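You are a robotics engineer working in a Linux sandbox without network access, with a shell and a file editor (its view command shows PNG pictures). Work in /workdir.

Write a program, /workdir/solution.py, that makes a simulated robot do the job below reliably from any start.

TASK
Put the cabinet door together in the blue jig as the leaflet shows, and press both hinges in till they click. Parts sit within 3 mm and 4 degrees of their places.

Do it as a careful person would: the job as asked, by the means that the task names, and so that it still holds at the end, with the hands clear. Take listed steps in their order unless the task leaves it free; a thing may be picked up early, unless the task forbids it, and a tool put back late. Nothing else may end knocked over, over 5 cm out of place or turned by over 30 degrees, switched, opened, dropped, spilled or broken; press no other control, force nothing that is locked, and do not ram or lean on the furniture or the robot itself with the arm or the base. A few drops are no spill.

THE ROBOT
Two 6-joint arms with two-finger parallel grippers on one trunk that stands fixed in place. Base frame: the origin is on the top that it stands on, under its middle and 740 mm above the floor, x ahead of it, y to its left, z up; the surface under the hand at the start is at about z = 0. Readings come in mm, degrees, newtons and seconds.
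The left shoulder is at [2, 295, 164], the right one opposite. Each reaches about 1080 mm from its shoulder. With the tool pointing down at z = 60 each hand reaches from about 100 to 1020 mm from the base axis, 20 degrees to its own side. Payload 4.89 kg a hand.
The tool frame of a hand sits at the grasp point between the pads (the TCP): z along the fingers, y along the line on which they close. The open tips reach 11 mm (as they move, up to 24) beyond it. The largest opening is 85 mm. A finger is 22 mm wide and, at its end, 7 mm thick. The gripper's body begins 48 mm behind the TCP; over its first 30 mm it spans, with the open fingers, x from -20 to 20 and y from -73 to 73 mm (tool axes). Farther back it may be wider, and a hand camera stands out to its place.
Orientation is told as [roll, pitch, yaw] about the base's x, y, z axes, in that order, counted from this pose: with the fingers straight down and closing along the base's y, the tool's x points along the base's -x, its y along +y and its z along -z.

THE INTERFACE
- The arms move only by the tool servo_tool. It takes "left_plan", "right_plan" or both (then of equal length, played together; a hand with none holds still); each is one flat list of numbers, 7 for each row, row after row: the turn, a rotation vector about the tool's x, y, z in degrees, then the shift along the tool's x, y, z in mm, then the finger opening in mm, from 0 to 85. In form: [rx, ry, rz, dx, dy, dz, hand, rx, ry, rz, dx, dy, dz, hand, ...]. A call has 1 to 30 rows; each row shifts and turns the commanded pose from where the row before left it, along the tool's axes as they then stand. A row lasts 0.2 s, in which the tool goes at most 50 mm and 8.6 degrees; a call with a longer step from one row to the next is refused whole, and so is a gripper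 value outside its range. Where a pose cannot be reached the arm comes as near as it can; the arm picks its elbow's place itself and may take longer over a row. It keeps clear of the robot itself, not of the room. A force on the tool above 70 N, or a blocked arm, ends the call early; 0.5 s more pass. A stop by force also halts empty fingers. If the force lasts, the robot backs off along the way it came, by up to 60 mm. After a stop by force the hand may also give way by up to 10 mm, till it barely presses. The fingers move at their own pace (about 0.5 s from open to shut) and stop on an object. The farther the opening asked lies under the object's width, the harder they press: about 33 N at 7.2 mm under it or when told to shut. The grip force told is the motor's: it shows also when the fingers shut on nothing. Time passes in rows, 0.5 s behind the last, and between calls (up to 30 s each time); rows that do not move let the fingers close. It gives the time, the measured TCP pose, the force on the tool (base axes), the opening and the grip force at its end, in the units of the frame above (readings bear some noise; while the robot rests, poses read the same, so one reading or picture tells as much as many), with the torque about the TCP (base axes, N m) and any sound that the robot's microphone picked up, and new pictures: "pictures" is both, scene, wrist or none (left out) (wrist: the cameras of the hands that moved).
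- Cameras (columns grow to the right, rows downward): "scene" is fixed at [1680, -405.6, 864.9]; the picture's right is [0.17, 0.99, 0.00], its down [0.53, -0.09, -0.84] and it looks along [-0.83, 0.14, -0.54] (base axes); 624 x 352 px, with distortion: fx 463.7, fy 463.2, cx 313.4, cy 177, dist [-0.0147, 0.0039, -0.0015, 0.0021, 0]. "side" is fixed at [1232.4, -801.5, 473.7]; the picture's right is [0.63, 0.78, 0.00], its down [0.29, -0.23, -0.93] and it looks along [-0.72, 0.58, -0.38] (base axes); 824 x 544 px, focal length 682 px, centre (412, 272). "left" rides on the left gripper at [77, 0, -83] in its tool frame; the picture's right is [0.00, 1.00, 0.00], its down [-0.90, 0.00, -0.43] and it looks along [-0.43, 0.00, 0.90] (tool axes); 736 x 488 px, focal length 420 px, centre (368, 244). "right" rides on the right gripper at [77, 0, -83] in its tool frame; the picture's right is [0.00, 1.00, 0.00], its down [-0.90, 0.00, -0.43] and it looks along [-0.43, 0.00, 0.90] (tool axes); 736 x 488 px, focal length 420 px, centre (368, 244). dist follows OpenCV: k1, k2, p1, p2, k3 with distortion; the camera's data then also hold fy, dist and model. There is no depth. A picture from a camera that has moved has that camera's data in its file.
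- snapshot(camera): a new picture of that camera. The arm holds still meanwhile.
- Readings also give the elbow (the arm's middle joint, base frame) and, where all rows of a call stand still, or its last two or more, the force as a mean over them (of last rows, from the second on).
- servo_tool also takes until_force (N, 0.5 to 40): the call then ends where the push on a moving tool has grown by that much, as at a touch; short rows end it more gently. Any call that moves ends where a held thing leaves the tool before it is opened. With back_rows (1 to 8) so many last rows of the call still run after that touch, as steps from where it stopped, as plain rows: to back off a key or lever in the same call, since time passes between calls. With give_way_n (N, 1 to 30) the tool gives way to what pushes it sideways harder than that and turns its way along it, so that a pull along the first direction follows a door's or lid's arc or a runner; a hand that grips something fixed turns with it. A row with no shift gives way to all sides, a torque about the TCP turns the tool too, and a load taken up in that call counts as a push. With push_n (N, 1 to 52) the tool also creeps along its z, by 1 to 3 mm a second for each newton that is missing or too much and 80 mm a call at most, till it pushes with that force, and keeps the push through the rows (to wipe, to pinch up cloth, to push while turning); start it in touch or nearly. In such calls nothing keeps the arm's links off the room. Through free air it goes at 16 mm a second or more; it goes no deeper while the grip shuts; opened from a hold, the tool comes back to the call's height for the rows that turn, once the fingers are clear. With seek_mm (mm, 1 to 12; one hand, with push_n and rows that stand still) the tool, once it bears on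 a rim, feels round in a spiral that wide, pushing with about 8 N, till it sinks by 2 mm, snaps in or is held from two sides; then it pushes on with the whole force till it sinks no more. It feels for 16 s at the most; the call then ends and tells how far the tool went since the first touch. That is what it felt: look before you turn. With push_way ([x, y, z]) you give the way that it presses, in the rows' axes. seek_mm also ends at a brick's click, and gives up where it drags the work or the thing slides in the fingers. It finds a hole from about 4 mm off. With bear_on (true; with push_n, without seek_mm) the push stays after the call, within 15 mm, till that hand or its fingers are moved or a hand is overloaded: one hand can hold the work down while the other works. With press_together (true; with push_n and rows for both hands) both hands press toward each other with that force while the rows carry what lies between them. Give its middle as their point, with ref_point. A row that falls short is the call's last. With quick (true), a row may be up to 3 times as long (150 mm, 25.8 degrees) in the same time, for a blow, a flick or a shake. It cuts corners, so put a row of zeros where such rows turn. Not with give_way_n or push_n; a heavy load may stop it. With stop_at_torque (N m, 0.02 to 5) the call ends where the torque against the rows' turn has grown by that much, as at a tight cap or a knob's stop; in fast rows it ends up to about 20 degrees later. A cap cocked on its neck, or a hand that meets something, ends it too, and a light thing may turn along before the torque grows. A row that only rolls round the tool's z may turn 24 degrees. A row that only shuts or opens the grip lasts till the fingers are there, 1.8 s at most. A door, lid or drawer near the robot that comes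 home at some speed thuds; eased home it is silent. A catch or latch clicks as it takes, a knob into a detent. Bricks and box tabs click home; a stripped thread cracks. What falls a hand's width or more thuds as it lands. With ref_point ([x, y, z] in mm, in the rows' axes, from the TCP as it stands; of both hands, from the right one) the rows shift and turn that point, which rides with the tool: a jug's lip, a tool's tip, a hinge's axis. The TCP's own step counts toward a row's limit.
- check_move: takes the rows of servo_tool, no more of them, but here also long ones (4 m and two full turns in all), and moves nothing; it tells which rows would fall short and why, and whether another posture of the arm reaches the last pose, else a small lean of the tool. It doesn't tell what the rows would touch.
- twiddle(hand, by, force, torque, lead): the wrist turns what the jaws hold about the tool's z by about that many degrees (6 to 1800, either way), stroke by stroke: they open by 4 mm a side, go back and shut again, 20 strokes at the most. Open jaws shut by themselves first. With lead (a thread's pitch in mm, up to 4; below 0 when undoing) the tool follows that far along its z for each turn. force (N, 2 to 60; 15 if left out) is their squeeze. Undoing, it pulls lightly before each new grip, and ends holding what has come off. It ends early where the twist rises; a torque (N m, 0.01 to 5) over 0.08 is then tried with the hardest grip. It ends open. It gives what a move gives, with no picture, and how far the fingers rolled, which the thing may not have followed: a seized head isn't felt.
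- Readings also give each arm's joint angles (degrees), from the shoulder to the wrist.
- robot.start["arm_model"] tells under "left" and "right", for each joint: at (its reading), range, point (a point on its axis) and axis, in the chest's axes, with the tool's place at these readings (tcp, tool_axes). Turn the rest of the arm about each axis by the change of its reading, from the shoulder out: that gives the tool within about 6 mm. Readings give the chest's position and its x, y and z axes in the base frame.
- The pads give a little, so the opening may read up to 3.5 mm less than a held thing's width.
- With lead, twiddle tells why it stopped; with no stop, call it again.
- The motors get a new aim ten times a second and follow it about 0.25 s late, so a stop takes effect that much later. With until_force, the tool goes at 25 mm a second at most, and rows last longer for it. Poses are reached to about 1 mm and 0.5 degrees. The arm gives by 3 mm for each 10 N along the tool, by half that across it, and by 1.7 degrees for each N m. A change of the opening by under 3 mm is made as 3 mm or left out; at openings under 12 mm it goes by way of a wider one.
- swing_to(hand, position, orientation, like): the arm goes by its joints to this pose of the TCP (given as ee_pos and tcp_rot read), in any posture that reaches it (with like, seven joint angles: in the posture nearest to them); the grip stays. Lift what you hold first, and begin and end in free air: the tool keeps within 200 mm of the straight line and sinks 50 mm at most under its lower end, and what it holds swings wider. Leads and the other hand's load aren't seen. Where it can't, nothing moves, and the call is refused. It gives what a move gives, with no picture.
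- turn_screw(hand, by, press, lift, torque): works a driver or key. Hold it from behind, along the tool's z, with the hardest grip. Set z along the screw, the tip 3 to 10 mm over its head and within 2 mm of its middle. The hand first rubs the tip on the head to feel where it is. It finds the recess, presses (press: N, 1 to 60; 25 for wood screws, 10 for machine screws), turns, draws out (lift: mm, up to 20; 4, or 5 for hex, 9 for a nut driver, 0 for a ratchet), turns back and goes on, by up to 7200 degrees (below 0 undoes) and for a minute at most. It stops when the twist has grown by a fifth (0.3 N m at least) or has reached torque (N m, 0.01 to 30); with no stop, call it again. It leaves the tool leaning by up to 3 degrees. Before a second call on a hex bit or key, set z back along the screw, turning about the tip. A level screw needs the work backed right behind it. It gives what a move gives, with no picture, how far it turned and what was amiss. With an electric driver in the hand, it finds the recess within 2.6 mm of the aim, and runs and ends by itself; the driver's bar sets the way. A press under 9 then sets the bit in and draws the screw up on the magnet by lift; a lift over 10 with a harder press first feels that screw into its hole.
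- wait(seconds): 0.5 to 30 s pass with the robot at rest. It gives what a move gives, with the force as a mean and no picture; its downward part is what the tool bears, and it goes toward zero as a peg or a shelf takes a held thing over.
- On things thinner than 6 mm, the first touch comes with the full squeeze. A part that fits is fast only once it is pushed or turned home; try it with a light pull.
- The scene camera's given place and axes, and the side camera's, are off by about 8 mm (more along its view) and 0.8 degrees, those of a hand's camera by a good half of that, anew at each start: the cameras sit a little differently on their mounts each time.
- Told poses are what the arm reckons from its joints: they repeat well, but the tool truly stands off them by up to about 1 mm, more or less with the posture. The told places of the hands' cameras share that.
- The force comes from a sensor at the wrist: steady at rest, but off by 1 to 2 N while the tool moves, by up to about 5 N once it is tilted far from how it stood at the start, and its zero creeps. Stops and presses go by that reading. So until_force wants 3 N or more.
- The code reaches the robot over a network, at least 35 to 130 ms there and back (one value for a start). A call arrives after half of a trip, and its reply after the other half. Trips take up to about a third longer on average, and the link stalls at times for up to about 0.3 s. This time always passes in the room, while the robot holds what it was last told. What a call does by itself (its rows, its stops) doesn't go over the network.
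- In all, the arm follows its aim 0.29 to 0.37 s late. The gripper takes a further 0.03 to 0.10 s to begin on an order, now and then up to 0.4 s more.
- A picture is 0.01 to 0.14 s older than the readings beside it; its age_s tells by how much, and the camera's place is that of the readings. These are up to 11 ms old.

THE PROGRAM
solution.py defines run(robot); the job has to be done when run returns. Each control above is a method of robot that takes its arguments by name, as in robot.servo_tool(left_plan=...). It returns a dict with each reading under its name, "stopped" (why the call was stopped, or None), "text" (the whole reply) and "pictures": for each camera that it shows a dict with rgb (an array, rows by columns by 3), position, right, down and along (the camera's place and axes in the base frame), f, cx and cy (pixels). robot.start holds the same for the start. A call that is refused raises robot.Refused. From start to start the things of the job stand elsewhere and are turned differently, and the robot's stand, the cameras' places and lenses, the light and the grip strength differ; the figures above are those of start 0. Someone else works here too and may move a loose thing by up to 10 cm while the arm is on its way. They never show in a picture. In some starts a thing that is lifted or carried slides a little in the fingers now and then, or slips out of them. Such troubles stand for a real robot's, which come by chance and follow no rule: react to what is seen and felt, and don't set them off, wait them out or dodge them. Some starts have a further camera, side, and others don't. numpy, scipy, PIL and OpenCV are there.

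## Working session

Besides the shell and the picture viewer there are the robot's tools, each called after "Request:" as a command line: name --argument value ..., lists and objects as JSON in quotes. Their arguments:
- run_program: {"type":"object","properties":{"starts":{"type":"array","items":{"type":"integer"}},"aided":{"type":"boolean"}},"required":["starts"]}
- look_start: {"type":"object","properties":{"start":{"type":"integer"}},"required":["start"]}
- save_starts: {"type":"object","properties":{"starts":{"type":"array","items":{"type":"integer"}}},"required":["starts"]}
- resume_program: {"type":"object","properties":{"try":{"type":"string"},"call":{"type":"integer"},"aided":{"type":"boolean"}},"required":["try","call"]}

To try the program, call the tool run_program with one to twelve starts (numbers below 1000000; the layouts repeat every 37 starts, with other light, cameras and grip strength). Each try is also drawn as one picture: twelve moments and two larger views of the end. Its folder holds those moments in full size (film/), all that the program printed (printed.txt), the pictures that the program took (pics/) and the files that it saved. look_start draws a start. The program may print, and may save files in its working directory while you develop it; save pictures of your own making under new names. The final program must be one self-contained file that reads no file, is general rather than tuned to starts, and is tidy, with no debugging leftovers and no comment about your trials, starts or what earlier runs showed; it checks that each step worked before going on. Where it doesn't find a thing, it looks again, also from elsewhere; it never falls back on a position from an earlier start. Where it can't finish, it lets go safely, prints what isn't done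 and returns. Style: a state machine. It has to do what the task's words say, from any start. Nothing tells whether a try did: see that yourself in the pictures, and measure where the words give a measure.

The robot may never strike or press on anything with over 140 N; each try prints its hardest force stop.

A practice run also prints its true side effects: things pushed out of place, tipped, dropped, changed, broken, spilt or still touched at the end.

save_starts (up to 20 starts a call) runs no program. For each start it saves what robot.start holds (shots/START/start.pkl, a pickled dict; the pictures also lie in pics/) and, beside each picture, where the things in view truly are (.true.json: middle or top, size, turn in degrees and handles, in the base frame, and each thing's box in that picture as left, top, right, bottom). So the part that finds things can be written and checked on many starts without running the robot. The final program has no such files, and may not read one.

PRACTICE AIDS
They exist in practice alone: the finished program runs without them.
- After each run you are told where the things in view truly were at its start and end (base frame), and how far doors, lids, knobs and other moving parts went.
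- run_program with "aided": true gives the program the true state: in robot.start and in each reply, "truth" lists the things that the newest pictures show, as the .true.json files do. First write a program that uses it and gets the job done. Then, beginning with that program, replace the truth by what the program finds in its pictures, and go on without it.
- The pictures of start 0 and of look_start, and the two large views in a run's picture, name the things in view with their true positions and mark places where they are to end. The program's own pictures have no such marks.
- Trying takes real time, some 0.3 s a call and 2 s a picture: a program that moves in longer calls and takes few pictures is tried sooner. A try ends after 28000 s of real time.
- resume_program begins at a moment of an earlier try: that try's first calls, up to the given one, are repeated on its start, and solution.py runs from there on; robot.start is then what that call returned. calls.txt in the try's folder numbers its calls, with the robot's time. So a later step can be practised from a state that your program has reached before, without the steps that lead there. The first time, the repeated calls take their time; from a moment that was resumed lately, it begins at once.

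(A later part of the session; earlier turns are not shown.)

```bash
cd /workdir; for s in 6 8 16 13 0 11; do echo "=== $s"; grep -v "truth\|hardest" runs/029_start$s/log.txt | grep -v "^   \(plain\|bored\|rail\|hinge\)\|^lead\|^jitter\|^kit\|^bores\|^STATE \(choose\|locate\|plan\|take\)" | cut -c1-190 | awk '/DROP/{f=1} f' | head -52; done
```

```text
=== 6
DROP [297.82  38.57 149.88  -1.18   6.94 178.45]
PRINT carry: dropped on purpose
STATE recover 131.20 42
STATE survey 131.20 42
   panel [319.   44.   85.7] x [-0.99  0.04  0.13] up [0.13 0.04 0.99] sup 0.93 920 cover 0
   panel [317.6  43.9  85.3] x [-0.99  0.04  0.12] up [0.12 0.04 0.99] sup 0.89 346 cover 0.99
plan right line_up 4.57 29.60 [-0.   0.  24.4] [ 0.  0. -1.] [-1.  0. -0.] [295.   40.   73.5  -0.   -0.   -0. ] [0. 0. 0.]
there panel 0.95 78.00 1.00 [-0.   -0.03  2.04  0.02  0.2   0.08]
there panel 1.00 34.00 1.00 [ 0.    0.09  1.65 -0.03  0.42  0.12]
gripped 5.90 [-0.2 -0.4  0. ] [-0.29 -0.13 -0.11 -0.23 -0.07 -0.06]
STATE carry 265.80 87
STATE line_up 275.50 89
measured [-1.5   0.4   0.33 -0.18 -0.1   0.23] sup 0.91 158 kit 0.75 [] []
gate [-0.14 -0.31 27.53 -0.43 -0.11  0.06]
measured [ 0.32 -0.06  0.25  0.19  0.14 -0.01] sup 0.89 283 kit 0.78 [] []
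gate [ 0.03 -0.16 27.77 -0.24  0.03  0.04]
STATE insert 296.80 101
steered [ 0.03 -0.16 27.77 -0.24  0.03  0.04]
STATE release 319.60 115
released [-0.93  0.33  0.47  0.05  0.09 -0.04] 0.86
   panel [294.3  41.3  72. ] x [ 1.   -0.01 -0.01] up [-0.01  0.02  1.  ] sup 0.74 301 cover 0.94
plan right line_up 4.57 29.60 [-0.   0.  24.4] [ 0.  0. -1.] [-1.  0. -0.] [ -0.  40. 133.  -0.  -0.  -0.] [0. 0. 0.]
there panel 0.93 80.00 1.00 [-0.   -0.22  0.61  0.08  0.69 -0.02]
there panel 1.00 32.00 1.00 [ 0.   -0.25  2.28  0.1   0.5   0.15]
gripped 5.90 [2.4 2.  0.3] [-0.16 -0.73  0.13  0.38 -0.18 -0.21]
STATE carry 368.10 136
DROP [279.26  33.42 295.89   2.85  -0.91  -0.89]
PRINT carry: dropped on purpose
STATE recover 373.50 138
STATE survey 373.50 138
   panel [283.7 -22.   40.2] x [ 0.96 -0.26 -0.08] up [-0.08  0.99  0.14] sup 0.98 908 cover 0
   panel [283.3 -22.   38.1] x [ 0.96 -0.26 -0.08] up [-0.08  0.99  0.12] sup 0.80 398 cover 1.00
plan right line_up 0.57 29.60 [-70.    0.   75.4] [ 0.  0. -1.] [-1.  0. -0.] [295.   40.   73.5  -0.   -0.  180. ] [-26.   0.   0.]
there panel 0.74 170.30 1.00 [-0.07  0.51  0.32 -0.26  0.09  0.49]
there panel 0.69 108.23 0.99 [ 0.14  0.37 -0.62 -0.23  0.26  0.3 ]
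scoop None [-1.1 -0.9  1.5]
scoop None [-1.2 -1.   0.3]
scoop None [-1.  -0.2 -0.1]
scoop None [-0.9 -0.6 -0.1]
gripped 6.20 [ 0.9 -0.2  1.6] [ 0.42 -1.14 -1.02  0.04  0.27  0.85]
STATE carry 518.30 187
STATE line_up 531.90 191
weak
measured [-2.9  -1.65 10.66 -0.62 -1.37 -0.63] sup 0.54 139 kit 0.79 [] []
weak
measured [-1.43 -2.07 16.79 -0.2   0.03 -1.34] sup 0.54 264 kit 0.81 [] []
weak
measured [-2.   -2.5  16.77  0.06  0.87 -2.21] sup 0.43 500 kit 0.85 [] []
PRINT line_up: the panel is not made out in the hand
STATE recover 559.00 202
STATE set_aside 567.50 203
STATE carry 567.50 203
=== 8
DROP [ 285.37   44.25  322.84   -0.51   -1.32 -176.35]
PRINT carry: dropped on purpose
STATE recover 135.50 42
STATE survey 135.50 42
   panel [290.6 -24.1  40.2] x [-0.96  0.26  0.08] up [ 0.08  0.99 -0.14] sup 0.93 984 cover 0
   panel [289.6 -24.9  40.1] x [-0.96  0.26  0.08] up [ 0.08  0.99 -0.14] sup 0.96 417 cover 0.99
plan right line_up 1.26 29.60 [  0.    0.  -75.4] [0. 0. 1.] [1. 0. 0.] [295.   40.   73.5 180.   -0.    0. ] [26.  0.  0.]
there panel 0.58 159.00 1.00 [-0.9  -0.98  0.15 -0.27 -0.02 -0.13]
again the panel has moved
   panel [290.  -23.5  38.1] x [-0.96  0.26  0.08] up [ 0.08  0.99 -0.13] sup 0.78 402 cover 1.00
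plan right line_up 0.87 29.60 [ 70.    0.  -75.4] [0. 0. 1.] [1. 0. 0.] [295.   40.   73.5 180.   -0.    0. ] [26.  0.  0.]
there panel 0.74 141.04 0.96 [-0.75  0.5   0.29 -0.24 -0.01 -0.36]
there panel 0.87 95.45 0.90 [-0.19  0.48 -0.32  0.1  -0.09  0.09]
scoop None [ 0.1  2.1 -0.2]
scoop None [ 0.4  1.  -0.8]
scoop None [ 0.1  1.3 -0.8]
scoop None [ 0.1  1.  -0.7]
gripped 0.00 [-0.6  1.3  0.5] [-0.33 -0.81 -0.08 -0.1   0.27  0.27]
again the fingers do not close on the panel
   panel [289.7  -5.9  35.9] x [ 0.72 -0.69 -0.02] up [-0.02  1.    0.02] sup 0.89 201 cover 0.98
again the panel is not made out
   panel [291.4  -5.2  34.9] x [ 0.73 -0.69 -0.03] up [-0.03  1.    0.01] sup 0.81 320 cover 1.00
plan left hand_over -2.84 29.60 [-47.2    0.    72.13] [ 0.5   0.   -0.87] [0.87 0.   0.5 ] [ 64.1   -7.02 285.35  41.24  76.54  97.11] [-34.   0.   0.]
there panel 0.73 144.49 0.99 [-0.31  1.23  0.44 -0.25 -0.63  0.83]
there panel 0.74 110.15 1.00 [ 1.13  0.88  0.17 -0.06 -0.03  0.62]
scoop None [-2.8 -1.3 -0.9]
scoop None [-2.8 -1.3 -1.4]
scoop None [-2.5 -1.4 -1.2]
scoop None [-2.8 -1.4 -1.3]
gripped 0.00 [-3.4 -1.4 -1.3] [ 0.01 -0.69  0.05 -0.08 -0.21  0.28]
again the fingers do not close on the panel
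   panel [291.6  -2.2  35.6] x [ 0.68 -0.73 -0.03] up [-0.03  1.    0.02] sup 0.89 333 cover 1.00
plan left line_up 2.18 29.60 [-70.    0.   75.4] [ 0.  0. -1.] [-1.  0. -0.] [295.   40.   73.5  -0.   -0.  180. ] [-34.   0.   0.]
there panel 0.68 93.00 1.00 [ 0.6   0.1  -0.05  0.37 -0.4   0.63]
there panel 0.29 35.00 1.00 [-0.   -0.04 -0.91  0.42 -0.09  0.25]
scoop None [-1.8 -1.4 -0.9]
scoop None [-2.1 -1.5 -1.6]
scoop None [-2.  -0.7 -1. ]
scoop None [-2.  -1.  -0.8]
gripped 0.00 [-2.1 -1.  -0.7] [ 0.61  0.78 -0.55 -0.09  0.03 -0.3 ]
again the fingers do not close on the panel
PRINT take: the fingers do not close on the panel
STATE recover 418.20 136
STATE survey 418.20 136
   panel [293.6   0.2  36.6] x [ 0.67 -0.75 -0.02] up [-0.02  1.    0.05] sup 0.87 849 cover 0
   panel [293.9  -0.9  34. ] x [ 0.66 -0.75 -0.02] up [-0.02  1.    0.03] sup 0.76 326 cover 1.00
plan right line_up 0.78 29.60 [-70.    0.   75.4] [ 0.  0. -1.] [1. 0. 0.] [295.   40.   73.5  -0.    0.  180. ] [-34.   0.   0.]
there panel 0.76 119.15 0.99 [-1.6   0.37  0.46  0.82 -0.23 -0.03]
there panel 0.66 107.70 1.00 [-1.89  0.53  0.89  0.89 -0.55 -0.08]
scoop None [-1.1  2.2  1.1]
scoop None [-1.   2.1  1.1]
scoop None [-1.1  2.1  0.5]
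=== 16
DROP [293.4   39.25 143.62   1.84  -6.33 178.07]
PRINT carry: dropped on purpose
STATE recover 250.60 84
STATE survey 250.60 84
   panel [302.   -5.8  42.5] x [-0.98  0.2  -0.  ] up [-0.   1.  -0.1] sup 0.97 967 cover 0
   panel [302.9  -7.3  42.9] x [-0.98  0.2   0.  ] up [ 0.    0.99 -0.1 ] sup 0.77 444 cover 1.00
plan right line_up 1.66 29.60 [  0.    0.  -66.4] [0. 0. 1.] [1. 0. 0.] [295.   40.   73.5 180.   -0.    0. ] [34.  0.  0.]
there panel 0.61 152.00 0.98 [-0.66 -1.12  0.42 -0.38  0.51 -0.1 ]
again the panel has moved
   panel [303.3  -5.6  40.5] x [-0.98  0.21 -0.01] up [-0.01  1.   -0.09] sup 0.79 411 cover 0.99
plan right line_up 1.36 29.60 [  0.    0.  -75.4] [0. 0. 1.] [1. 0. 0.] [295.   40.   73.5 180.   -0.    0. ] [26.  0.  0.]
there panel 0.69 155.00 0.96 [-1.27  0.43 -0.12 -0.27  0.43  0.29]
there panel 0.78 112.96 0.96 [-0.55  0.72 -0.23 -0.29  1.    0.2 ]
scoop None [-0.5  2.5 -0.5]
scoop None [ 0.   2.4 -0.8]
scoop None [-0.3  2.2 -0.7]
scoop None [-0.3  2.  -1. ]
gripped 5.90 [-0.4  1.8 -0.6] [-0.79 -0.41  0.86 -0.02 -0.02 -0.09]
STATE carry 396.30 137
STATE line_up 407.40 140
weak
measured [ 3.6  -1.11 -2.21  1.11 -8.17  0.45] sup 0.69 179 kit 0.61 [] []
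PRINT line_up: the panel slipped in the right hand
STATE recover 422.20 147
=== 13
DROP [106.21  26.04 322.4   -0.68   0.52 -61.79]
PRINT carry: dropped on purpose
STATE recover 141.80 43
STATE survey 141.80 43
   panel [ 39.1 172.8  29.2] x [ 0.65  0.74 -0.17] up [-0.17  0.97  0.15] sup 0.97 976 cover 0
   panel [ 38.8 172.   28.9] x [ 0.65  0.74 -0.17] up [-0.17  0.97  0.15] sup 0.82 376 cover 1.00
plan right hand_over 0.05 29.60 [91.   0.  75.4] [ 0.  0. -1.] [1. 0. 0.] [336.46  51.93 145.92   2.36 -30.51 175.46] [-34.   0.   0.]
there panel 0.75 166.94 0.98 [ 1.54  0.91 -0.79  0.46  0.05 -0.47]
there panel 0.72 111.32 0.97 [ 1.51  0.31 -1.    0.65 -0.29 -0.04]
scoop None [1.  1.8 1.3]
scoop None [0.6 1.7 0.3]
scoop None [0.3 1.4 1.3]
scoop None [0.5 2.1 1.3]
gripped 0.00 [0.1 1.8 1.1] [ 0.63 -0.24 -0.84 -0.03  0.01 -0.07]
again the fingers do not close on the panel
   panel [ 35.1 183.8  18.6] x [ 0.66  0.75 -0.1 ] up [-0.1   0.99  0.09] sup 0.82 340 cover 1.00
STATE drag 307.60 97
PRINT drag: no grip is found for the panel
STATE recover 307.60 97
STATE survey 307.60 97
   panel [ 34.4 184.1  19.5] x [ 0.66  0.75 -0.11] up [-0.11  0.99  0.1 ] sup 0.94 867 cover 0
   panel [ 34.7 183.   18.7] x [ 0.66  0.75 -0.1 ] up [-0.1   0.99  0.1 ] sup 0.81 339 cover 1.00
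STATE drag 419.70 130
PRINT drag: no grip is found for the panel
STATE recover 419.70 130
=== 0
DROP [296.74  40.93 149.68   0.53  -2.57 179.01]
PRINT carry: dropped on purpose
STATE recover 122.70 38
STATE survey 122.70 38
   panel [284.1   4.3  36.8] x [ 0.92 -0.39 -0.02] up [-0.02  1.   -0.05] sup 0.95 813 cover 0
   panel [283.3   3.5  36.3] x [ 0.92 -0.39 -0.02] up [-0.02  1.   -0.05] sup 0.88 376 cover 0.99
plan right line_up 4.72 43.00 [-0.    0.   18.79] [ 0.  0. -1.] [-1.  0. -0.] [295.   40.   73.5   0.   -0.   -0. ] [0. 0. 0.]
there plain stile 0.99 290.67 1.00 [0.   0.44 0.82 0.42 0.04 0.05]
there plain stile 0.97 246.00 1.00 [ 0.    0.14  0.38 -0.31  0.07  0.02]
gripped 18.80 [-1.5 -1.2  0.9] [ 0.4   0.77 -1.52 -0.14  0.26 -0.14]
STATE carry 263.70 84
STATE line_up 275.70 88
weak
measured [ 0.63  1.81  0.69  0.4  13.21  0.38] sup 0.97 534 kit 0.79 [] []
PRINT line_up: the plain stile has slid too far in the fingers
STATE recover 282.80 92
STATE set_aside 291.30 94
STATE carry 291.30 94
PRINT carry: the plain stile slipped in the right hand
STATE recover 302.30 97
=== 11
DROP [ 294.69   38.29  192.44   -3.65    3.03 -179.36]
PRINT carry: dropped on purpose
STATE recover 110.80 37
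STATE survey 110.80 37
   panel [286.8  42.4  73.9] x [-1. -0.  0.] up [0.   0.04 1.  ] sup 0.94 871 cover 0
   panel [285.7  41.2  73.3] x [-1.  0. -0.] up [-0.    0.04  1.  ] sup 0.73 345 cover 0.98
plan right line_up 4.57 29.60 [-0.   0.  24.4] [ 0.  0. -1.] [-1.  0. -0.] [  0.  40. 133.   0.  -0.   0.] [0. 0. 0.]
there panel 0.87 76.00 1.00 [ 0.    0.37 -0.74 -0.14  0.4   0.4 ]
there panel 1.00 28.00 1.00 [ 0.    0.08  2.26 -0.05  0.54  0.2 ]
gripped 6.10 [-0.8 -0.2  0.3] [ 0.61  0.24 -0.08  0.13 -0.19  0.1 ]
STATE carry 241.90 80
DROP [ 169.06    8.8   302.      2.57    3.12 -102.86]
PRINT carry: dropped on purpose
STATE recover 249.70 82
STATE survey 249.70 82
   panel [235.   28.9  37.3] x [-0.12 -0.99  0.01] up [0.01 1.   0.08] sup 0.93 820 cover 0
   panel [235.3  27.8  36.9] x [-0.12 -0.99  0.  ] up [0.   1.   0.07] sup 0.85 325 cover 1.00
plan right line_up 4.72 43.00 [-0.    0.   18.79] [ 0.  0. -1.] [-1.  0. -0.] [295.   40.   73.5  -0.   -0.    0. ] [0. 0. 0.]
there plain stile 0.89 274.00 1.00 [-0.    0.63  2.87 -0.1   0.03  0.01]
there plain stile 1.00 145.33 1.00 [ 0.    0.49  1.68 -0.21  0.39 -0.01]
gripped 18.80 [-0.4  1.2  0.5] [ 0.23  0.02 -0.31  0.02  0.21  0.01]
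STATE carry 382.90 125
STATE line_up 400.10 130
weak
measured [ 2.77  0.15  1.26  0.47 13.49  0.14] sup 0.97 485 kit 0.80 [] []
PRINT line_up: the plain stile has slid too far in the fingers
STATE recover 407.10 134
STATE set_aside 415.80 136
PRINT set_aside: no place is found to put the plain stile down
STATE recover 415.80 136
```

```bash
cd /workdir; cat src/p4_vision.py
```

```text
# ---------------------------------------------------------------- seeing

class Thing:
    """A shape at a pose.  slack is how far a fit may move it: mm and degrees on its own axes."""

    def __init__(self, kind, T=None, slack=None):
        self.kind, self.pose, self.slack = kind, T, slack
        self.shape = KIT if kind == 'kit' else SHAPES[kind]
        self.support = self.seen = self.merit = 0.0

    @property
    def middle(self):
        return moved(self.pose, self.shape.middle[None])[0]

    @property
    def solids(self):
        return self.shape.solids.at(self.pose)

    @property
    def evidence(self):
        """Edges that were found speak for the pose, those that were missed against it."""
        return (self.support - 0.6) * self.seen

    @contextlib.contextmanager
    def supposed(self, T):
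        before, self.pose = self.pose, T
        try:
            yield
        finally:
            self.pose = before


def solids_of(things, base=None):
    return Solids((base.faces if base else []) + [f for thing in things for f in thing.solids.faces])


class Sight:
    """A camera's place and lens, and what of the robot stands in its way."""

    def __init__(self, T, lens, size, fingers=None, balls=None):
        self.pose, self.lens, self.size = T, np.array(lens, float), np.array(size)
        self.fingers, self.balls = fingers, balls

    def local(self, points):
        return (points - self.pose[:3, 3]) @ self.pose[:3, :3]

    def pixels(self, points):
        p = self.local(points)
        return p[..., :2] / np.maximum(p[..., 2:], 1) * self.lens[0] + self.lens[1:]

    def rays(self, pixels):
        return np.c_[(pixels - self.lens[1:]) / self.lens[0], np.ones(len(pixels))] @ self.pose[:3, :3].T

    def robot_hit(self, rays):
        """Per ray: the share of its length at which it meets the robot."""
        share = np.full(len(rays), np.inf)
        if self.fingers is not None:
            share = self.fingers.hit(np.zeros(3), rays @ self.pose[:3, :3], 1.2)[0]
        if self.balls is not None:
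            to, length = self.balls[:, :3] - self.pose[:3, 3], np.linalg.norm(rays, axis=1)
            along = (rays / length[:, None]).astype(np.float32) @ to.T.astype(np.float32)
            inside = along ** 2 - ((to ** 2).sum(1) - self.balls[:, 3] ** 2).astype(np.float32)
            enter = np.where((inside > 0) & (along > 0), along - np.sqrt(abs(inside)), np.inf)
            share = np.minimum(share, enter.min(1) / length)
        return share

    def shows(self, points, solids):
        uv = self.pixels(points)
        shown = ((uv > 5) & (uv < self.size - 6)).all(1) & (self.local(points)[:, 2] > 25)
        rays = points[shown] - self.pose[:3, 3]
        shown[shown] = (solids.hit(self.pose[:3, 3], rays, -0.12)[0] >= 1) & (self.robot_hit(rays) >= 1)
        return shown

    def lone_edges(self, thing, solids):
        """Which edge points show, and for each of them 1 / the number of edges that run together there."""
        world = moved(thing.pose, thing.shape.edges)
        shown = self.shows(world, solids)
        if shown.sum() < 3:
            return shown, np.ones(shown.sum())
        uv, along = self.edge_terms(thing, shown)[:2]
        world, tangents = world[shown], thing.shape.tangents[shown] @ thing.pose[:3, :3].T
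        spacing = thing.shape.step * self.lens[0] / self.local(world)[:, 2]
        i, j = cKDTree(uv).query_pairs(np.median(spacing) / 2 + 3, output_type='ndarray').T
        apart = uv[j] - uv[i]
        together = ((abs((along[i] * along[j]).sum(1)) > 0.9) & (abs((apart * along[i]).sum(1)) < spacing[i] / 2)
                    & (abs(apart[:, 0] * along[i, 1] - apart[:, 1] * along[i, 0]) < 2.5)
                    & (np.linalg.norm(np.cross(world[j] - world[i], tangents[i]), axis=1) > 0.8))
        return shown, 1 / (1 + np.bincount(np.r_[i[together], j[together]], minlength=len(uv)))

    def edge_terms(self, thing, chosen):
        """For edge points: pixel, direction in the picture, and how the distance across the
        edge changes with a step of the thing and with a step of the camera."""
        points, R = thing.shape.edges[chosen], thing.pose[:3, :3]
        world = moved(thing.pose, points)
        uv, p = self.pixels(world), self.local(world)
        along = (self.pixels(world + 0.1 * thing.shape.tangents[chosen] @ R.T) - uv) * p[:, 2:] / self.lens[0] * 10
        facing = np.clip(np.linalg.norm(along, axis=1) * 2 - 0.3, 0, 1)
        along = unit(along)
        across = np.c_[-along[:, 1], along[:, 0]]
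        g = np.c_[across, -(across * p[:, :2]).sum(1) / p[:, 2]] * self.lens[0] / p[:, 2:]
        h = g @ self.pose[:3, :3].T @ R
        return uv, along, facing, np.c_[h, np.radians(np.cross(points, h))], -np.c_[g, np.radians(np.cross(p, g))]

    def knowledge(self, thing, solids):
        """The information matrix that this sight gives about the thing's pose."""
        shown, lone = self.lone_edges(thing, solids)
        if len(lone) < 3:
            return np.zeros((6, 6))
        _, _, facing, J, _ = self.edge_terms(thing, shown)
        sharp = J.T @ (J * (0.02 * thing.shape.step * facing * lone ** 2)[:, None])
        return sharp @ np.linalg.inv(np.eye(6) + np.diag([0.02] * 3 + [0.005] * 3) @ sharp)


class View(Sight):
    """A picture with its camera's pose."""

    def __init__(self, picture, camera, mount=np.eye(4), fingers=None, balls=None):
        rgb = np.ascontiguousarray(picture['rgb'][..., :3], np.uint8)
        f, cx, cy = picture['f'], picture['cx'] - 0.5, picture['cy'] - 0.5
        if picture.get('dist') is not None:
            lens = np.array([[f, 0, cx], [0, picture.get('fy', f), cy], [0, 0, 1.0]])
            plain = np.array([[f, 0, cx], [0, f, cy], [0, 0, 1.0]])
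            rgb = cv2.undistort(rgb, lens, np.array(picture['dist'], float), None, plain)
        turned = Rotation.from_matrix(np.array([picture[k] for k in ('right', 'down', 'along')]).T)
        self.told, self.camera = pose(turned.as_matrix(), picture['position']), camera
        super().__init__(self.told @ mount, (f, cx, cy), rgb.shape[1::-1], fingers, balls)
        self.wobble = np.zeros(6)
        self.image = cv2.GaussianBlur(rgb.astype(np.float32), (0, 0), 0.7)

    def tints(self):
        """Per pixel: log red over green, log blue over green, log green."""
        log = np.log(cv2.GaussianBlur(self.image, (0, 0), 0.9) + 4)
        return log[..., 0] - log[..., 1], log[..., 2] - log[..., 1], log[..., 1]

    def edge_offsets(self, uv, along, reach):
        """How far across each expected edge the picture's edge lies, and how clear it is."""
        across = np.c_[-along[:, 1], along[:, 0]]
        steps = np.arange(-reach - 1, reach + 1.01, 0.5)
        profile = 0
        for k in (-2, 0, 2):
            at = (uv[:, None] + steps[:, None] * across[:, None] + k * along[:, None]).astype(np.float32)
            profile = profile + cv2.remap(self.image, at[..., 0], at[..., 1], cv2.INTER_CUBIC,
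                                          borderMode=cv2.BORDER_REPLICATE) / 3
        slope = np.linalg.norm(profile[:, 2:] - profile[:, :-2], axis=2)
        before, here, after, steps = slope[:, :-2], slope[:, 1:-1], slope[:, 2:], steps[2:-2]
        peaks = (here > before) & (here >= after) & (here > 3)
        merit = peaks * np.sqrt(here) * np.exp(-0.5 * (steps / (0.6 * reach)) ** 2)
        best = (np.arange(len(uv)), merit.argmax(1))
        bend = np.minimum(before[best] - 2 * here[best] + after[best], -1e-6)
        offset = steps[best[1]] + np.clip(0.25 * (before[best] - after[best]) / bend, -0.5, 0.5)
        return offset, (merit[best] > 0) * np.minimum(here[best] / 14, 1)


WOBBLE = np.array([0.45] * 3 + [0.06] * 3)      # the arm's true pose about its told one
MOUNT_SLACK = np.array([4.0, 4.0, 8.0] + [0.5] * 3)


def align(views, things, reaches, mounts=None, hiding=(), wobble=False):
    """Moves the things that have slack till their edges lie on those in the pictures.

    The other things are landmarks; the hiding ones only stand in the way.  With wobble, each
    camera's pose is fitted too, and with mounts its seat on the hand.  Each thing is told the
    share of its visible edges that were found (support), and how many edges show (seen).
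    """
    loose = [t for t in things if t.slack is not None]
    cameras = list(mounts or ())
    shaky = views if wobble else []
    slack = np.concatenate([t.slack for t in loose] + [MOUNT_SLACK] * len(cameras) + [WOBBLE] * len(shaky))
    blocks = np.arange(len(slack)).reshape(-1, 6)
    origins = [t.pose for t in loose]
    seats = [view.pose @ inv(from_step(view.wobble)) for view in shaky]
    state = np.concatenate([np.zeros(6 * len(loose))] + [to_step(mounts[c]) for c in cameras]
                           + [view.wobble for view in shaky])
    for turn_number, reach in enumerate(reaches):
        if turn_number in (0, len(reaches) // 2, len(reaches) - 1):
            solids = solids_of([*things, *hiding])
            edges = [[view.lone_edges(thing, solids) for thing in things] for view in views]
        normal, pull = np.diag(slack ** -2.0), -state / slack ** 2
        found, visible = np.zeros((2, len(things)))
        for v, view in enumerate(views):
            for i, (thing, (shown, lone)) in enumerate(zip(things, edges[v])):
                if len(lone) < 3:
                    continue
                uv, along, facing, by_thing, by_camera = view.edge_terms(thing, shown)
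                offset, clear = view.edge_offsets(uv, along, reach)
                weight = 0.15 * clear * facing * lone ** 2 / (1 + (offset / (0.3 * reach)) ** 2)
                counts = facing * lone * thing.shape.weights[shown]
                close = abs(offset) < np.maximum(1.2, 0.45 * np.linalg.norm(by_thing[:, :3], axis=1))
                found[i] += counts @ (np.minimum(2 * clear, 1) * close)
                visible[i] += counts.sum()
                terms = [(blocks[len(loose) + len(cameras) + v], by_camera)] if wobble else []
                if view.camera in cameras:
                    terms.append((blocks[len(loose) + cameras.index(view.camera)], by_camera))
                if thing in loose:
                    terms.append((blocks[loose.index(thing)], by_thing))
                if terms:
                    index, J = np.concatenate([t[0] for t in terms]), np.hstack([t[1] for t in terms])
                    normal[np.ix_(index, index)] += J.T @ (J * weight[:, None])
                    pull[index] += J.T @ (weight * offset)
        state = state + np.linalg.solve(normal, pull) * (1.5 if reach > 2 else 1)
        steps = state.reshape(-1, 6)
        for thing, origin, step in zip(loose, origins, steps):
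            thing.pose = origin @ from_step(step)
        for camera, step in zip(cameras, steps[len(loose):]):
            mounts[camera] = from_step(step)
        for view, seat, step in zip(shaky, seats, steps[len(loose) + len(cameras):]):
            view.wobble = step
            view.pose = (view.told @ mounts[view.camera] if view.camera in cameras else seat) @ from_step(step)
    for i, thing in enumerate(things):
        thing.support, thing.seen = found[i] / max(visible[i], 1), visible[i]


def judged(kind, T, views, hiding):
    """A thing at this pose that is told how well the pictures bear it out."""
    thing = Thing(kind, T, np.full(6, 0.1))
    align(views, [thing], [2], hiding=hiding)
    return thing


def lookup(image, uv):
    """The image's values at pixels, and which pixels lie in it."""
    size = np.array(image.shape[1::-1])
    inside = ((uv > 0) & (uv < size - 1)).all(-1)
    at = (np.clip(uv, 0, size - 1) + 0.5).astype(np.int32)
    return image[at[..., 1], at[..., 0]], inside


def climb(poses, merit, spreads, keep, tries=16):
    """Improves the best poses by random steps of shrinking spread; the best comes first."""
    for spread, count in zip(spreads, keep):
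        poses = poses[np.argsort(-merit(poses, spread))[:count]]
        for _ in range(3):
            steps = RNG.normal(size=(len(poses), tries, 6)) * spread * (RNG.random((len(poses), tries, 6)) < 0.6)
            steps[:, 0] = 0
            near = poses[:, None] @ from_step(steps.reshape(-1, 6)).reshape(-1, tries, 4, 4)
            best = merit(near.reshape(-1, 4, 4), spread).reshape(-1, tries).argmax(1)
            poses = near[np.arange(len(poses)), best]
    return poses[np.argsort(-merit(poses, spreads[-1]))]


def spot_kit(views):
    """The kit's rough pose, from the green of the board and the blue of the jig."""
    board = np.array([(x, y, 12) for x in np.linspace(-395, 395, 24) for y in np.linspace(-148, 148, 9)
                      if abs(x) > 185 or y < 0])
    rim = np.array([(x, y, 0) for x in np.linspace(-410, 410, 24) for y in (-182, 182)]
                   + [(x, y, 0) for x in (-432, 432) for y in np.linspace(-160, 160, 12)])
    jig = np.array([(x, y, 24) for x in np.linspace(-165, 165, 10) for y in (18, 70, 122)]
                   + [(s * 155, 60, z) for s in SIDES for z in np.linspace(60, 215, 10)])
    maps = []
    for view in views:
        red, blue, _ = view.tints()
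        is_blue = (blue - red > 0.35) & (blue > 0.08)
        maps.append((((red < -0.05) & (blue < -0.05)).astype(np.float32), is_blue.astype(np.float32)))

    def merit(poses, _=None):
        total = 0
        for points, colour, sign in ((board, 0, 1), (rim, 0, -1), (jig, 1, 1)):
            world = moved(poses, points)
            seen = [lookup(m[colour], view.pixels(world)) for view, m in zip(views, maps)]
            count = sum(inside.sum(1) for _, inside in seen)
            total = total + sign * sum((value * inside).sum(1) for value, inside in seen) / (count + len(points) / 4)
        return total

    grid = box(np.arange(200, 900, 50), np.arange(-600, 600, 50), (0,))
    poses = (shift(grid)[:, None] @ turn(Z, np.arange(0, 360, 15))).reshape(-1, 4, 4)
    flat = np.array([1, 1, 0, 0, 0, 0.25])
    return climb(poses, merit, [25 * flat, 10 * flat, 3 * flat], [30, 8, 3])[0]
```

```bash
cd /workdir; cat src/p2_shapes.py; cat src/p3_robot.py
```

```text
# ---------------------------------------------------------------- the kit

SIDES = (-1, 1)
DOOR_Y = 40.0            # the door's middle plane in the jig
BOARD_Z = 12.0
SLOT_Z = 24.0            # the floor of the jig's slot
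BORE_X, BORE_Z = 85.0, 6.0
LIP = np.array([(3.3, 19), (9.5, 19), (9.5, 28.6), (3.2, 27.9)])       # the section of a groove's wall
PANEL_CLIPS = shift(295, DOOR_Y, 73.5)


def kit_solids():
    """The board, the jig, and the dark holders on the board: hinge holder, rail rack, panel clips."""
    y = DOOR_Y
    board = [box((-410, 410), (-160, 160), (0, 12))]
    jig = [np.vstack([box((-175, 175), (8, 133), (12, 22.5)), box((-173.5, 173.5), (9.5, 131.5), (SLOT_Z,))])]
    holders = [box((195, 365), (-140, -84.5), (12, 26)), box((195, 365), (-52.5, -44.5), (12, 28))]
    for s in SIDES:
        jig += [prism(0, (-168.5, 168.5), [(y + s * 9.9, SLOT_Z), (y + s * 22, SLOT_Z), (y + s * 22, 52.3),
                                           (y + s * 12.9, 52.3), (y + s * 9.9, 46)]),
                prism(1, (y - 22, y + 9.9), [(s * 150.5, SLOT_Z), (s * 168.5, SLOT_Z), (s * 168.5, 124.2),
                                             (s * 154.5, 124.2), (s * 150.5, 116)]),
                prism(0, (s * 141, s * 168.5), [(y + 9.9, SLOT_Z), (110, SLOT_Z), (64, 226.4),
                                                (y + 13.9, 226.4), (y + 9.9, 218)])]
        holders += [box((-365, -195), (-90 + s * 4.5, -90 + s * 25), (12, 26.3))]
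        holders += [box((x - 9, x + 9), (y + s * 3.5, y + s * 17.5), (12, 34)) for x in (225, 365)]
    return board, jig, holders


def stile_shape(groove, bored):
    """x runs along it, y through it; the groove lies toward z times groove."""
    clouds = [box((-150, 150), (-9.5, 9.5), (-28.5 * groove, 19 * groove))]
    clouds += [prism(0, (-150, 150), LIP * (s, groove)) for s in SIDES]
    marks = []
    for s in SIDES if bored else ():
        holes = [ring(s * BORE_X, BORE_Z, 17.5)] + [ring(s * BORE_X + d, BORE_Z - 9.5, 4, 8) for d in (-22.5, 22.5)]
        marks += [(prism(1, (-9.5,), hole), -Y) for hole in holes]
    shape = Shape(clouds, 4, marks)
    # The bores and the groove's rim tell which way round it lies.
    rim = (abs(shape.edges[:, 1]) < 3.5) & (shape.edges[:, 2] * groove > 27)
    shape.weights[rim | (shape.sides[:, 0] == shape.sides[:, 1]).all(1)] = 3
    return shape


def rail_shape():
    """z runs along it, y through it; the groove lies toward -x."""
    clouds = [box((-19, 28.5), (-9.5, 9.5), (-53, 53))]
    for s in SIDES:
        clouds += [prism(2, (-53, 53), LIP[:, ::-1] * (-1, s)),
                   prism(0, (-18.4, 28.3), [(-3, s * 53), (3, s * 53), (2.3, s * 61.9), (-2.3, s * 61.9)])]
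    shape = Shape(clouds, 2.5)
    # The tenons' ends tell on which side the groove lies.
    shape.weights[(abs(shape.edges[:, 2]) > 53.5) & (abs(shape.edges[:, 0]) > 18.2)] = 5
    return shape


def hinge_shape():
    """The origin is the cup's middle under the flange; x runs along the arm, z out of the door."""
    clouds = [np.vstack([prism(2, (-11.6,), ring(0, 0, 16.5, 20)), prism(2, (0,), ring(0, 0, 17, 20))]),
              prism(2, (0, 1.2), ring(0, 0, 18.3, 24)),
              box((-17.8, -1.4), (-31, 31), (0, 1.2)),
              box((-0.4, 13), (-4.8, 4.8), (1.2, 11.3)),
              np.vstack([box((12.8, 63.8), (-6.5, 6.5), (3.2,)), box((12.8, 64.1), (-8, 8), (14.7,)),
                         box((13.9, 62.5), (-6.1, 6.1), (17,))])]
    clouds += [prism(2, (-11, 0), ring(-9.5, s * 22.5, 3.7, 8)) for s in SIDES]
    patch = prism(2, (1.2,), [(-11, -10.5), (-11, 10.5), (14, 10.5), (14, -10.5)])
    return Shape(clouds, 2, [(patch, Z)])


KIT = Shape(sum(kit_solids(), []), 7)
KIT_COLOURS = np.repeat(np.arange(3), [len(group) for group in kit_solids()])
SHAPES = {'plain stile': stile_shape(1, False), 'bored stile': stile_shape(-1, True), 'rail': rail_shape(),
          'panel': Shape([box((-101.5, 101.5), (-2.8, 2.8), (-61.5, 61.5))], 4), 'hinge': hinge_shape()}
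TABLE = Solids([np.array([[0, 0, 1.0, 0], [0, -1, 0, -215]])])
LEAFLET_SPACE = Solids.around([prism(0, (-590, 0), [(155, 0), (335, 268), (640, 268), (640, 0)])])


# ---------------------------------------------------------------- the robot's build

HANDS = ('left', 'right')
DOWN = np.diag([-1.0, 1, -1, 1])
MIRROR = np.diag([1.0, -1, 1, 1])
CAMERA = axes((-0.4288, 0, 0.9034), Y, (77, 0, -83))
UPPER_ARM, FOREARM, SIDESTEP, WRIST, TOOL = 425.0, 392.0, 134.0, 100.0, 242.0
# Joint ranges, narrowed to one posture that stays off the singular ones.
JOINT_LOW = np.array([-120, -60, 6, -64, 12, -173.0])
JOINT_HIGH = np.array([120, 108, 160, 254, 168, 173.0])
JOINT_SPARE = np.array([4, 4, 8, 4, 4, 5.0])    # what a pose to work in keeps from their ends
PARKED = {'left': shift(400, 440, 400) @ DOWN, 'right': shift(400, -440, 400) @ DOWN}
NO_LOAD = np.zeros((0, 3))
TRUNK = np.array([(0, 0, z, 75.0) for z in range(0, 900, 60)])


def tip_reach(opening):
    """How far the finger tips stand beyond the TCP."""
    return np.sqrt(57.15 ** 2 - (opening / 2 - 5.2) ** 2) - 32.7


def gripper_clouds(opening):
    y, z = opening / 2, tip_reach(opening)
    clouds = [prism(0, (-19, 19), [(-20, -48), (20, -48), (44, -82), (38, -102), (-38, -102), (-44, -82)])]
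    for s in SIDES:
        clouds += [box((-11, 11), (s * y, s * (y + 7.3)), (z - 37.5, z)),
                   box((-8, 8), (s * (y + 7), s * (y + 13.5)), (z - 38, z - 6)),
                   prism(0, (-19, 19), [(s * (y + 1), z - 38), (s * (y + 14), z - 38), (s * (y + 32), z - 45),
                                        (s * (65 + opening / 10), -72), (s * 40, -88), (s * 7, -80)])]
    return clouds


def gripper_balls(opening):
    """Balls (place, radius) that fill the gripper and its camera, in the tool's frame."""
    y, z = opening / 2, tip_reach(opening)
    balls = [(0, 0, -h, 42) for h in (120, 150, 180)] + [(84, 0, -99, 24), (55, 0, -114, 13), (-41, 0, -101, 28)]
    for s in SIDES:
        balls += [(x, s * (y + 3.6), z - h, 3.7) for x in (-7.5, 0, 7.5) for h in (3.3, 9, 16, 24, 33)]
        balls += [(x, s * (y + 9.5), z - h, 4.3) for x in (-4, 4) for h in (10, 17, 24, 31)]
        inner = np.linspace((y + 7.5, z - 44), (13, -72), 4)
        outer = np.linspace((y + 23, z - 51), (57 + opening / 10, -70), 4)
        balls += [(x, s * a, b, 8.5) for x in (-11, 11) for a, b in np.vstack([inner, outer])]
        balls += [(0, s * 8, -66, 19), (0, s * 30, -84, 21)]
    return np.array(balls, float)


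class Linkage:
    """The kinematics of one arm; the left one is the right one's mirror image."""

    def __init__(self, hand, start):
        self.flip = MIRROR if hand == 'left' else np.eye(4)
        foot = np.add(start['chest position'], start['arm_model'][hand]['point'][0])
        self.base = self.flip[:3, :3] @ foot

    def _frames(self, q):
        q = np.atleast_2d(q)
        turret = shift(self.base) @ turn(Z, q[:, 0])
        upper = turret @ turn(Y, q[:, 1])
        fore = upper @ shift(0, 0, UPPER_ARM) @ turn(Y, q[:, 2])
        wrist = fore @ shift(0, SIDESTEP, FOREARM) @ turn(Y, -q[:, 3])
        tool = wrist @ shift(WRIST, 0, 0) @ turn(X, 90 - q[:, 4]) @ turn(Z, -q[:, 5]) @ DOWN @ shift(0, 0, TOOL)
        return turret, upper, fore, wrist, tool

    def tool(self, q):
        return self.flip @ self._frames(q)[-1] @ self.flip

    def balls(self, q):
        """Balls that fill the links: foot 4, upper arm 10, forearm 13, wrist 8."""
        links = ([(0, 0, -110, 70), (0, 0, -50, 66), (0, 0, 15, 66), (0, 70, 0, 64)],
                 [(0, 138, h, 50) for h in range(70, 360, 56)]
                 + [(0, 150, 0, 70), (0, 150, UPPER_ARM, 70), (0, 80, UPPER_ARM, 62), (0, 20, UPPER_ARM, 62)],
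                 [(0, 7, h, 44) for h in range(55, 360, 38)] + [(0, -22, FOREARM, 48)]
                 + [(0, y, FOREARM, 62) for y in (15, 55, 95)],
                 [(x, 0, 0, 46) for x in (-25, 10, 45, 75)],
                 [(0, 0, -h, 45) for h in (210, 240, 260, 275)])
        rows = []
        for T, link in zip(self._frames(q), map(np.array, links)):
            places = moved(self.flip @ T, link[:, :3])
            rows.append(np.concatenate([places, np.broadcast_to(link[:, 3:], places.shape[:2] + (1,))], -1))
        return np.concatenate(rows, 1)

    def joints(self, T, spare=0):
        """Joint angles for tool poses; a row of NaN where there are none."""
        T = (self.flip @ T @ self.flip).reshape(-1, 4, 4)
        w = T[:, :3, 3] - TOOL * T[:, :3, 2] - self.base
        with np.errstate(invalid='ignore'):
            reach = np.hypot(w[:, 0], w[:, 1])
            q0 = np.arctan2(w[:, 1], w[:, 0]) - np.arcsin(SIDESTEP / reach)
            M = turn(Z, -np.degrees(np.nan_to_num(q0))) @ T @ DOWN
            pitch = np.arctan2(M[:, 0, 2], M[:, 2, 2])
            x = np.sqrt(reach ** 2 - SIDESTEP ** 2) - WRIST * np.cos(pitch)
            z = w[:, 2] + WRIST * np.sin(pitch)
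            q2 = np.arccos((x * x + z * z - UPPER_ARM ** 2 - FOREARM ** 2) / (2 * UPPER_ARM * FOREARM))
            q1 = np.arctan2(x, z) - np.arctan2(FOREARM * np.sin(q2), UPPER_ARM + FOREARM * np.cos(q2))
            q = np.degrees(np.c_[q0, q1, q2, q1 + q2 - pitch, np.arccos(np.clip(-M[:, 1, 2], -1, 1)),
                                 -np.arctan2(M[:, 1, 0], M[:, 1, 1])])
        q[:, 3] = (q[:, 3] + 90) % 360 - 90
        q[~((q >= JOINT_LOW + spare) & (q <= JOINT_HIGH - spare)).all(1)] = np.nan
        return q


def ball_gap(a, b):
    """The least gap between two sets of balls, for each row of the first."""
    apart = np.linalg.norm(a[..., :, None, :3] - b[..., None, :, :3], axis=-1)
    return (apart - a[..., :, None, 3] - b[..., None, :, 3]).min((-1, -2))


class Space:
    """The room that one arm has among the things and beside the other arm."""

    MARGIN = 12.0           # what a way keeps from everything, but near a tight end
    LINK_MARGIN = 6.0       # what the links keep on top of that
    BRINK = -140.0          # a load's middle keeps behind this y of the kit, so that it can't fall off the table

    def __init__(self, linkage, solids, mate, opening, load, kit):
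        self.linkage, self.solids, self.kit, self.load = linkage, solids, kit, load
        hand = gripper_balls(opening)
        self.ridden = np.vstack([hand, np.c_[load, np.zeros(len(load))]])
        self.coarse = np.r_[4:41, 41:35 + len(self.ridden):4]
        radii = np.r_[linkage.balls(np.zeros(6))[0, :, 3], self.ridden[:, 3]][self.coarse, None]
        self.neighbour = np.vstack([mate, TRUNK])[:, :3]
        self.reach = np.c_[radii + mate[:, 3] + 16 * (np.maximum(radii, mate[:, 3]) > 43), radii + TRUNK[:, 3]]

    def gaps(self, q):
        """For each row of joint angles: the gaps between the arm's balls and the things, and last the
        least gap within the robot and that of the load to the brink; -99 for a row of NaN."""
        q = np.atleast_2d(q)
        gaps, valid = np.full((len(q), 33 + len(self.ridden)), -99.0), ~np.isnan(q).any(1)
        if not valid.any():
            return gaps
        links, T = self.linkage.balls(q[valid]), self.linkage.tool(q[valid])
        hand = np.concatenate([moved(T, self.ridden[:, :3]), np.tile(self.ridden[:, 3:], (len(T), 1, 1))], -1)
        free = np.concatenate([links[:, 4:] + [0, 0, 0, self.LINK_MARGIN], hand], 1)
        coarse = np.concatenate([links, hand], 1)[:, self.coarse]
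        apart = [(cdist(balls[:, :3], self.neighbour) - reach).min(1) for balls, reach in zip(coarse.swapaxes(0, 1), self.reach)]
        robot = np.min([*apart, ball_gap(coarse[:, 18:], links[:, :14]) - 12, ball_gap(coarse[:, 30:], links[:, 14:23])], 0)
        brink = np.full(len(T), 99.0)
        if len(self.load):
            brink = moved(inv(self.kit) @ T, self.load.mean(0)[None])[:, 0, 1] - self.BRINK
        gaps[valid] = np.c_[self.solids.distance(free[..., :3]) - free[..., 3], np.where(robot > 22, 99, robot - 22), brink]
        return gaps

    def clearance(self, q):
        """The least gap to anything for each row of joint angles."""
        return self.gaps(q)[:, :-1].min(1)

    def line(self, A, B):
        """Joint angles along the tool's straight way from A to B, or None."""
        distance, angle = gap(A, B)
        q = self.linkage.joints(between(A, B, np.linspace(0, 1, 2 + int(max(distance / 6, angle / 2)))))
        return None if np.isnan(q).any() or abs(np.diff(q, axis=0)).max() > 20 else q

    @staticmethod
    def sweep(a, b):
        return np.linspace(a, b, 2 + int(np.max(abs(b - a) / [0.7, 0.7, 0.8, 2, 2, 4])))

    def is_free(self, leg, first=MARGIN, last=MARGIN, growth=0.3):
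        """Whether a leg keeps the margin, which grows step by step from those given for its ends."""
        if leg is None:
            return False
        grown = growth * np.arange(len(leg))[:, None]
        need = np.minimum(np.minimum(first + grown, last + grown[::-1]), self.MARGIN)
        return all((self.gaps(leg[::stride]) >= need[::stride]).all() for stride in (8, 1))

    def crossings(self, A, B):
        """Ways from A to B: straight, straight with the wrist unwinding, and by the joints."""
        yield self.line(A, B)
        a, b = self.linkage.joints(np.stack([A, B]))
        if not np.isnan(a + b).any():
            sweep = self.sweep(a, b)
            T = self.linkage.tool(sweep)
            T[:, :3, 3] = np.linspace(A[:3, 3], B[:3, 3], len(T))
            q = self.linkage.joints(T)
            if not np.isnan(q).any() and abs(np.diff(q, axis=0)).max() < 20:
                yield q
            yield sweep

    def route(self, A, B):
        """The legs of a free way between two tool poses, as low as it can be, or None."""
        ends = self.linkage.joints(np.stack([A, B]), -2 * JOINT_SPARE).clip(JOINT_LOW + 0.1, JOINT_HIGH - 0.1)
        if np.isnan(ends).any():
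            return None
        A, B = self.linkage.tool(ends)
        gaps = self.gaps(ends) - 1
        first, last = np.minimum(gaps, np.maximum(gaps.min(1, keepdims=True), 5))
        low, high = sorted([A[2, 3], B[2, 3]])
        for level in [0] + [z for z in np.arange(low + 15, 460, 25) if z > high - 200]:
            over_a, over_b = (shift(0, 0, max(level - T[2, 3], 0)) @ T for T in (A, B))
            up, down = self.line(A, over_a), self.line(over_b, B)
            if self.is_free(up, first, first, 0) and self.is_free(down, last, last, 0):
                needs = [np.r_[np.full(len(end) - 2, self.MARGIN), end[-2:]] if len(leg) > 2 else end
                         for leg, end in ((up, first), (down, last))]
                for across in self.crossings(over_a, over_b):
                    if self.is_free(across, *needs):
                        return [up] * int(level > A[2, 3]) + [across] + [down] * int(level > B[2, 3])
        return self.wander(*ends, first, last)

    def wander(self, a, b, first, last):
        """The legs of a free way by the joints over one or two random stops, or None."""
        middle = (a + b) / 2 - [0, 12, 5, 0, 0, 0]
        stops = np.clip(middle + RNG.normal(size=(150, 6)) * [22, 18, 22, 35, 25, 50], JOINT_LOW, JOINT_HIGH)
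        stops = stops[self.gaps(stops).min(1) > self.MARGIN + 5]
        stops = stops[np.argsort((abs(stops - a) + abs(stops - b)).sum(1))][:40]
        from_a = [q for q in stops if self.is_free(self.sweep(a, q), first)]
        to_b = [q for q in stops if self.is_free(self.sweep(q, b), last=last)]
        pairs = sorted(itertools.product(from_a, to_b), key=lambda pair: abs(pair[0] - pair[1]).sum())
        for p, q in pairs[:30]:
            if self.is_free(self.sweep(p, q)):
                return [self.sweep(a, p)] + [self.sweep(p, q)] * (p is not q) + [self.sweep(q, b)]
        return None
```

```bash
cd /workdir; ls runs/029_start{6,8,16,2}/*.jpg
```

```text
runs/029_start16/d01_survey.jpg
runs/029_start16/d02_locate.jpg
runs/029_start16/d03_there.jpg
runs/029_start16/d04_survey.jpg
runs/029_start16/d05_locate.jpg
runs/029_start16/d06_there.jpg
runs/029_start16/d07_survey.jpg
runs/029_start16/d08_locate.jpg
runs/029_start16/d09_there.jpg
runs/029_start16/d10_locate.jpg
runs/029_start16/d11_measure.jpg
runs/029_start2/d01_survey.jpg
runs/029_start2/d02_locate.jpg
runs/029_start2/d03_survey.jpg
runs/029_start2/d04_locate.jpg
runs/029_start2/d05_survey.jpg
runs/029_start2/d06_survey.jpg
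runs/029_start6/d01_survey.jpg
runs/029_start6/d02_locate.jpg
runs/029_start6/d03_there.jpg
runs/029_start6/d04_survey.jpg
runs/029_start6/d05_locate.jpg
runs/029_start6/d06_there.jpg
runs/029_start6/d07_measure.jpg
runs/029_start6/d08_measure.jpg
runs/029_start6/d09_released.jpg
runs/029_start6/d10_locate.jpg
runs/029_start6/d11_there.jpg
runs/029_start6/d12_survey.jpg
runs/029_start6/d13_locate.jpg
runs/029_start6/d14_measure.jpg
runs/029_start6/d15_measure.jpg
runs/029_start6/d16_measure.jpg
runs/029_start6/d17_measure.jpg
runs/029_start6/d18_measure.jpg
runs/029_start6/d19_measure.jpg
runs/029_start6/d20_measure.jpg
runs/029_start8/d01_survey.jpg
runs/029_start8/d02_locate.jpg
runs/029_start8/d03_there.jpg
runs/029_start8/d04_survey.jpg
runs/029_start8/d05_locate.jpg
runs/029_start8/d06_there.jpg
runs/029_start8/d07_locate.jpg
runs/029_start8/d08_locate.jpg
runs/029_start8/d09_locate.jpg
runs/029_start8/d10_locate.jpg
runs/029_start8/d11_there.jpg
runs/029_start8/d12_survey.jpg
runs/029_start8/d13_locate.jpg
runs/029_start8/d14_locate.jpg
```

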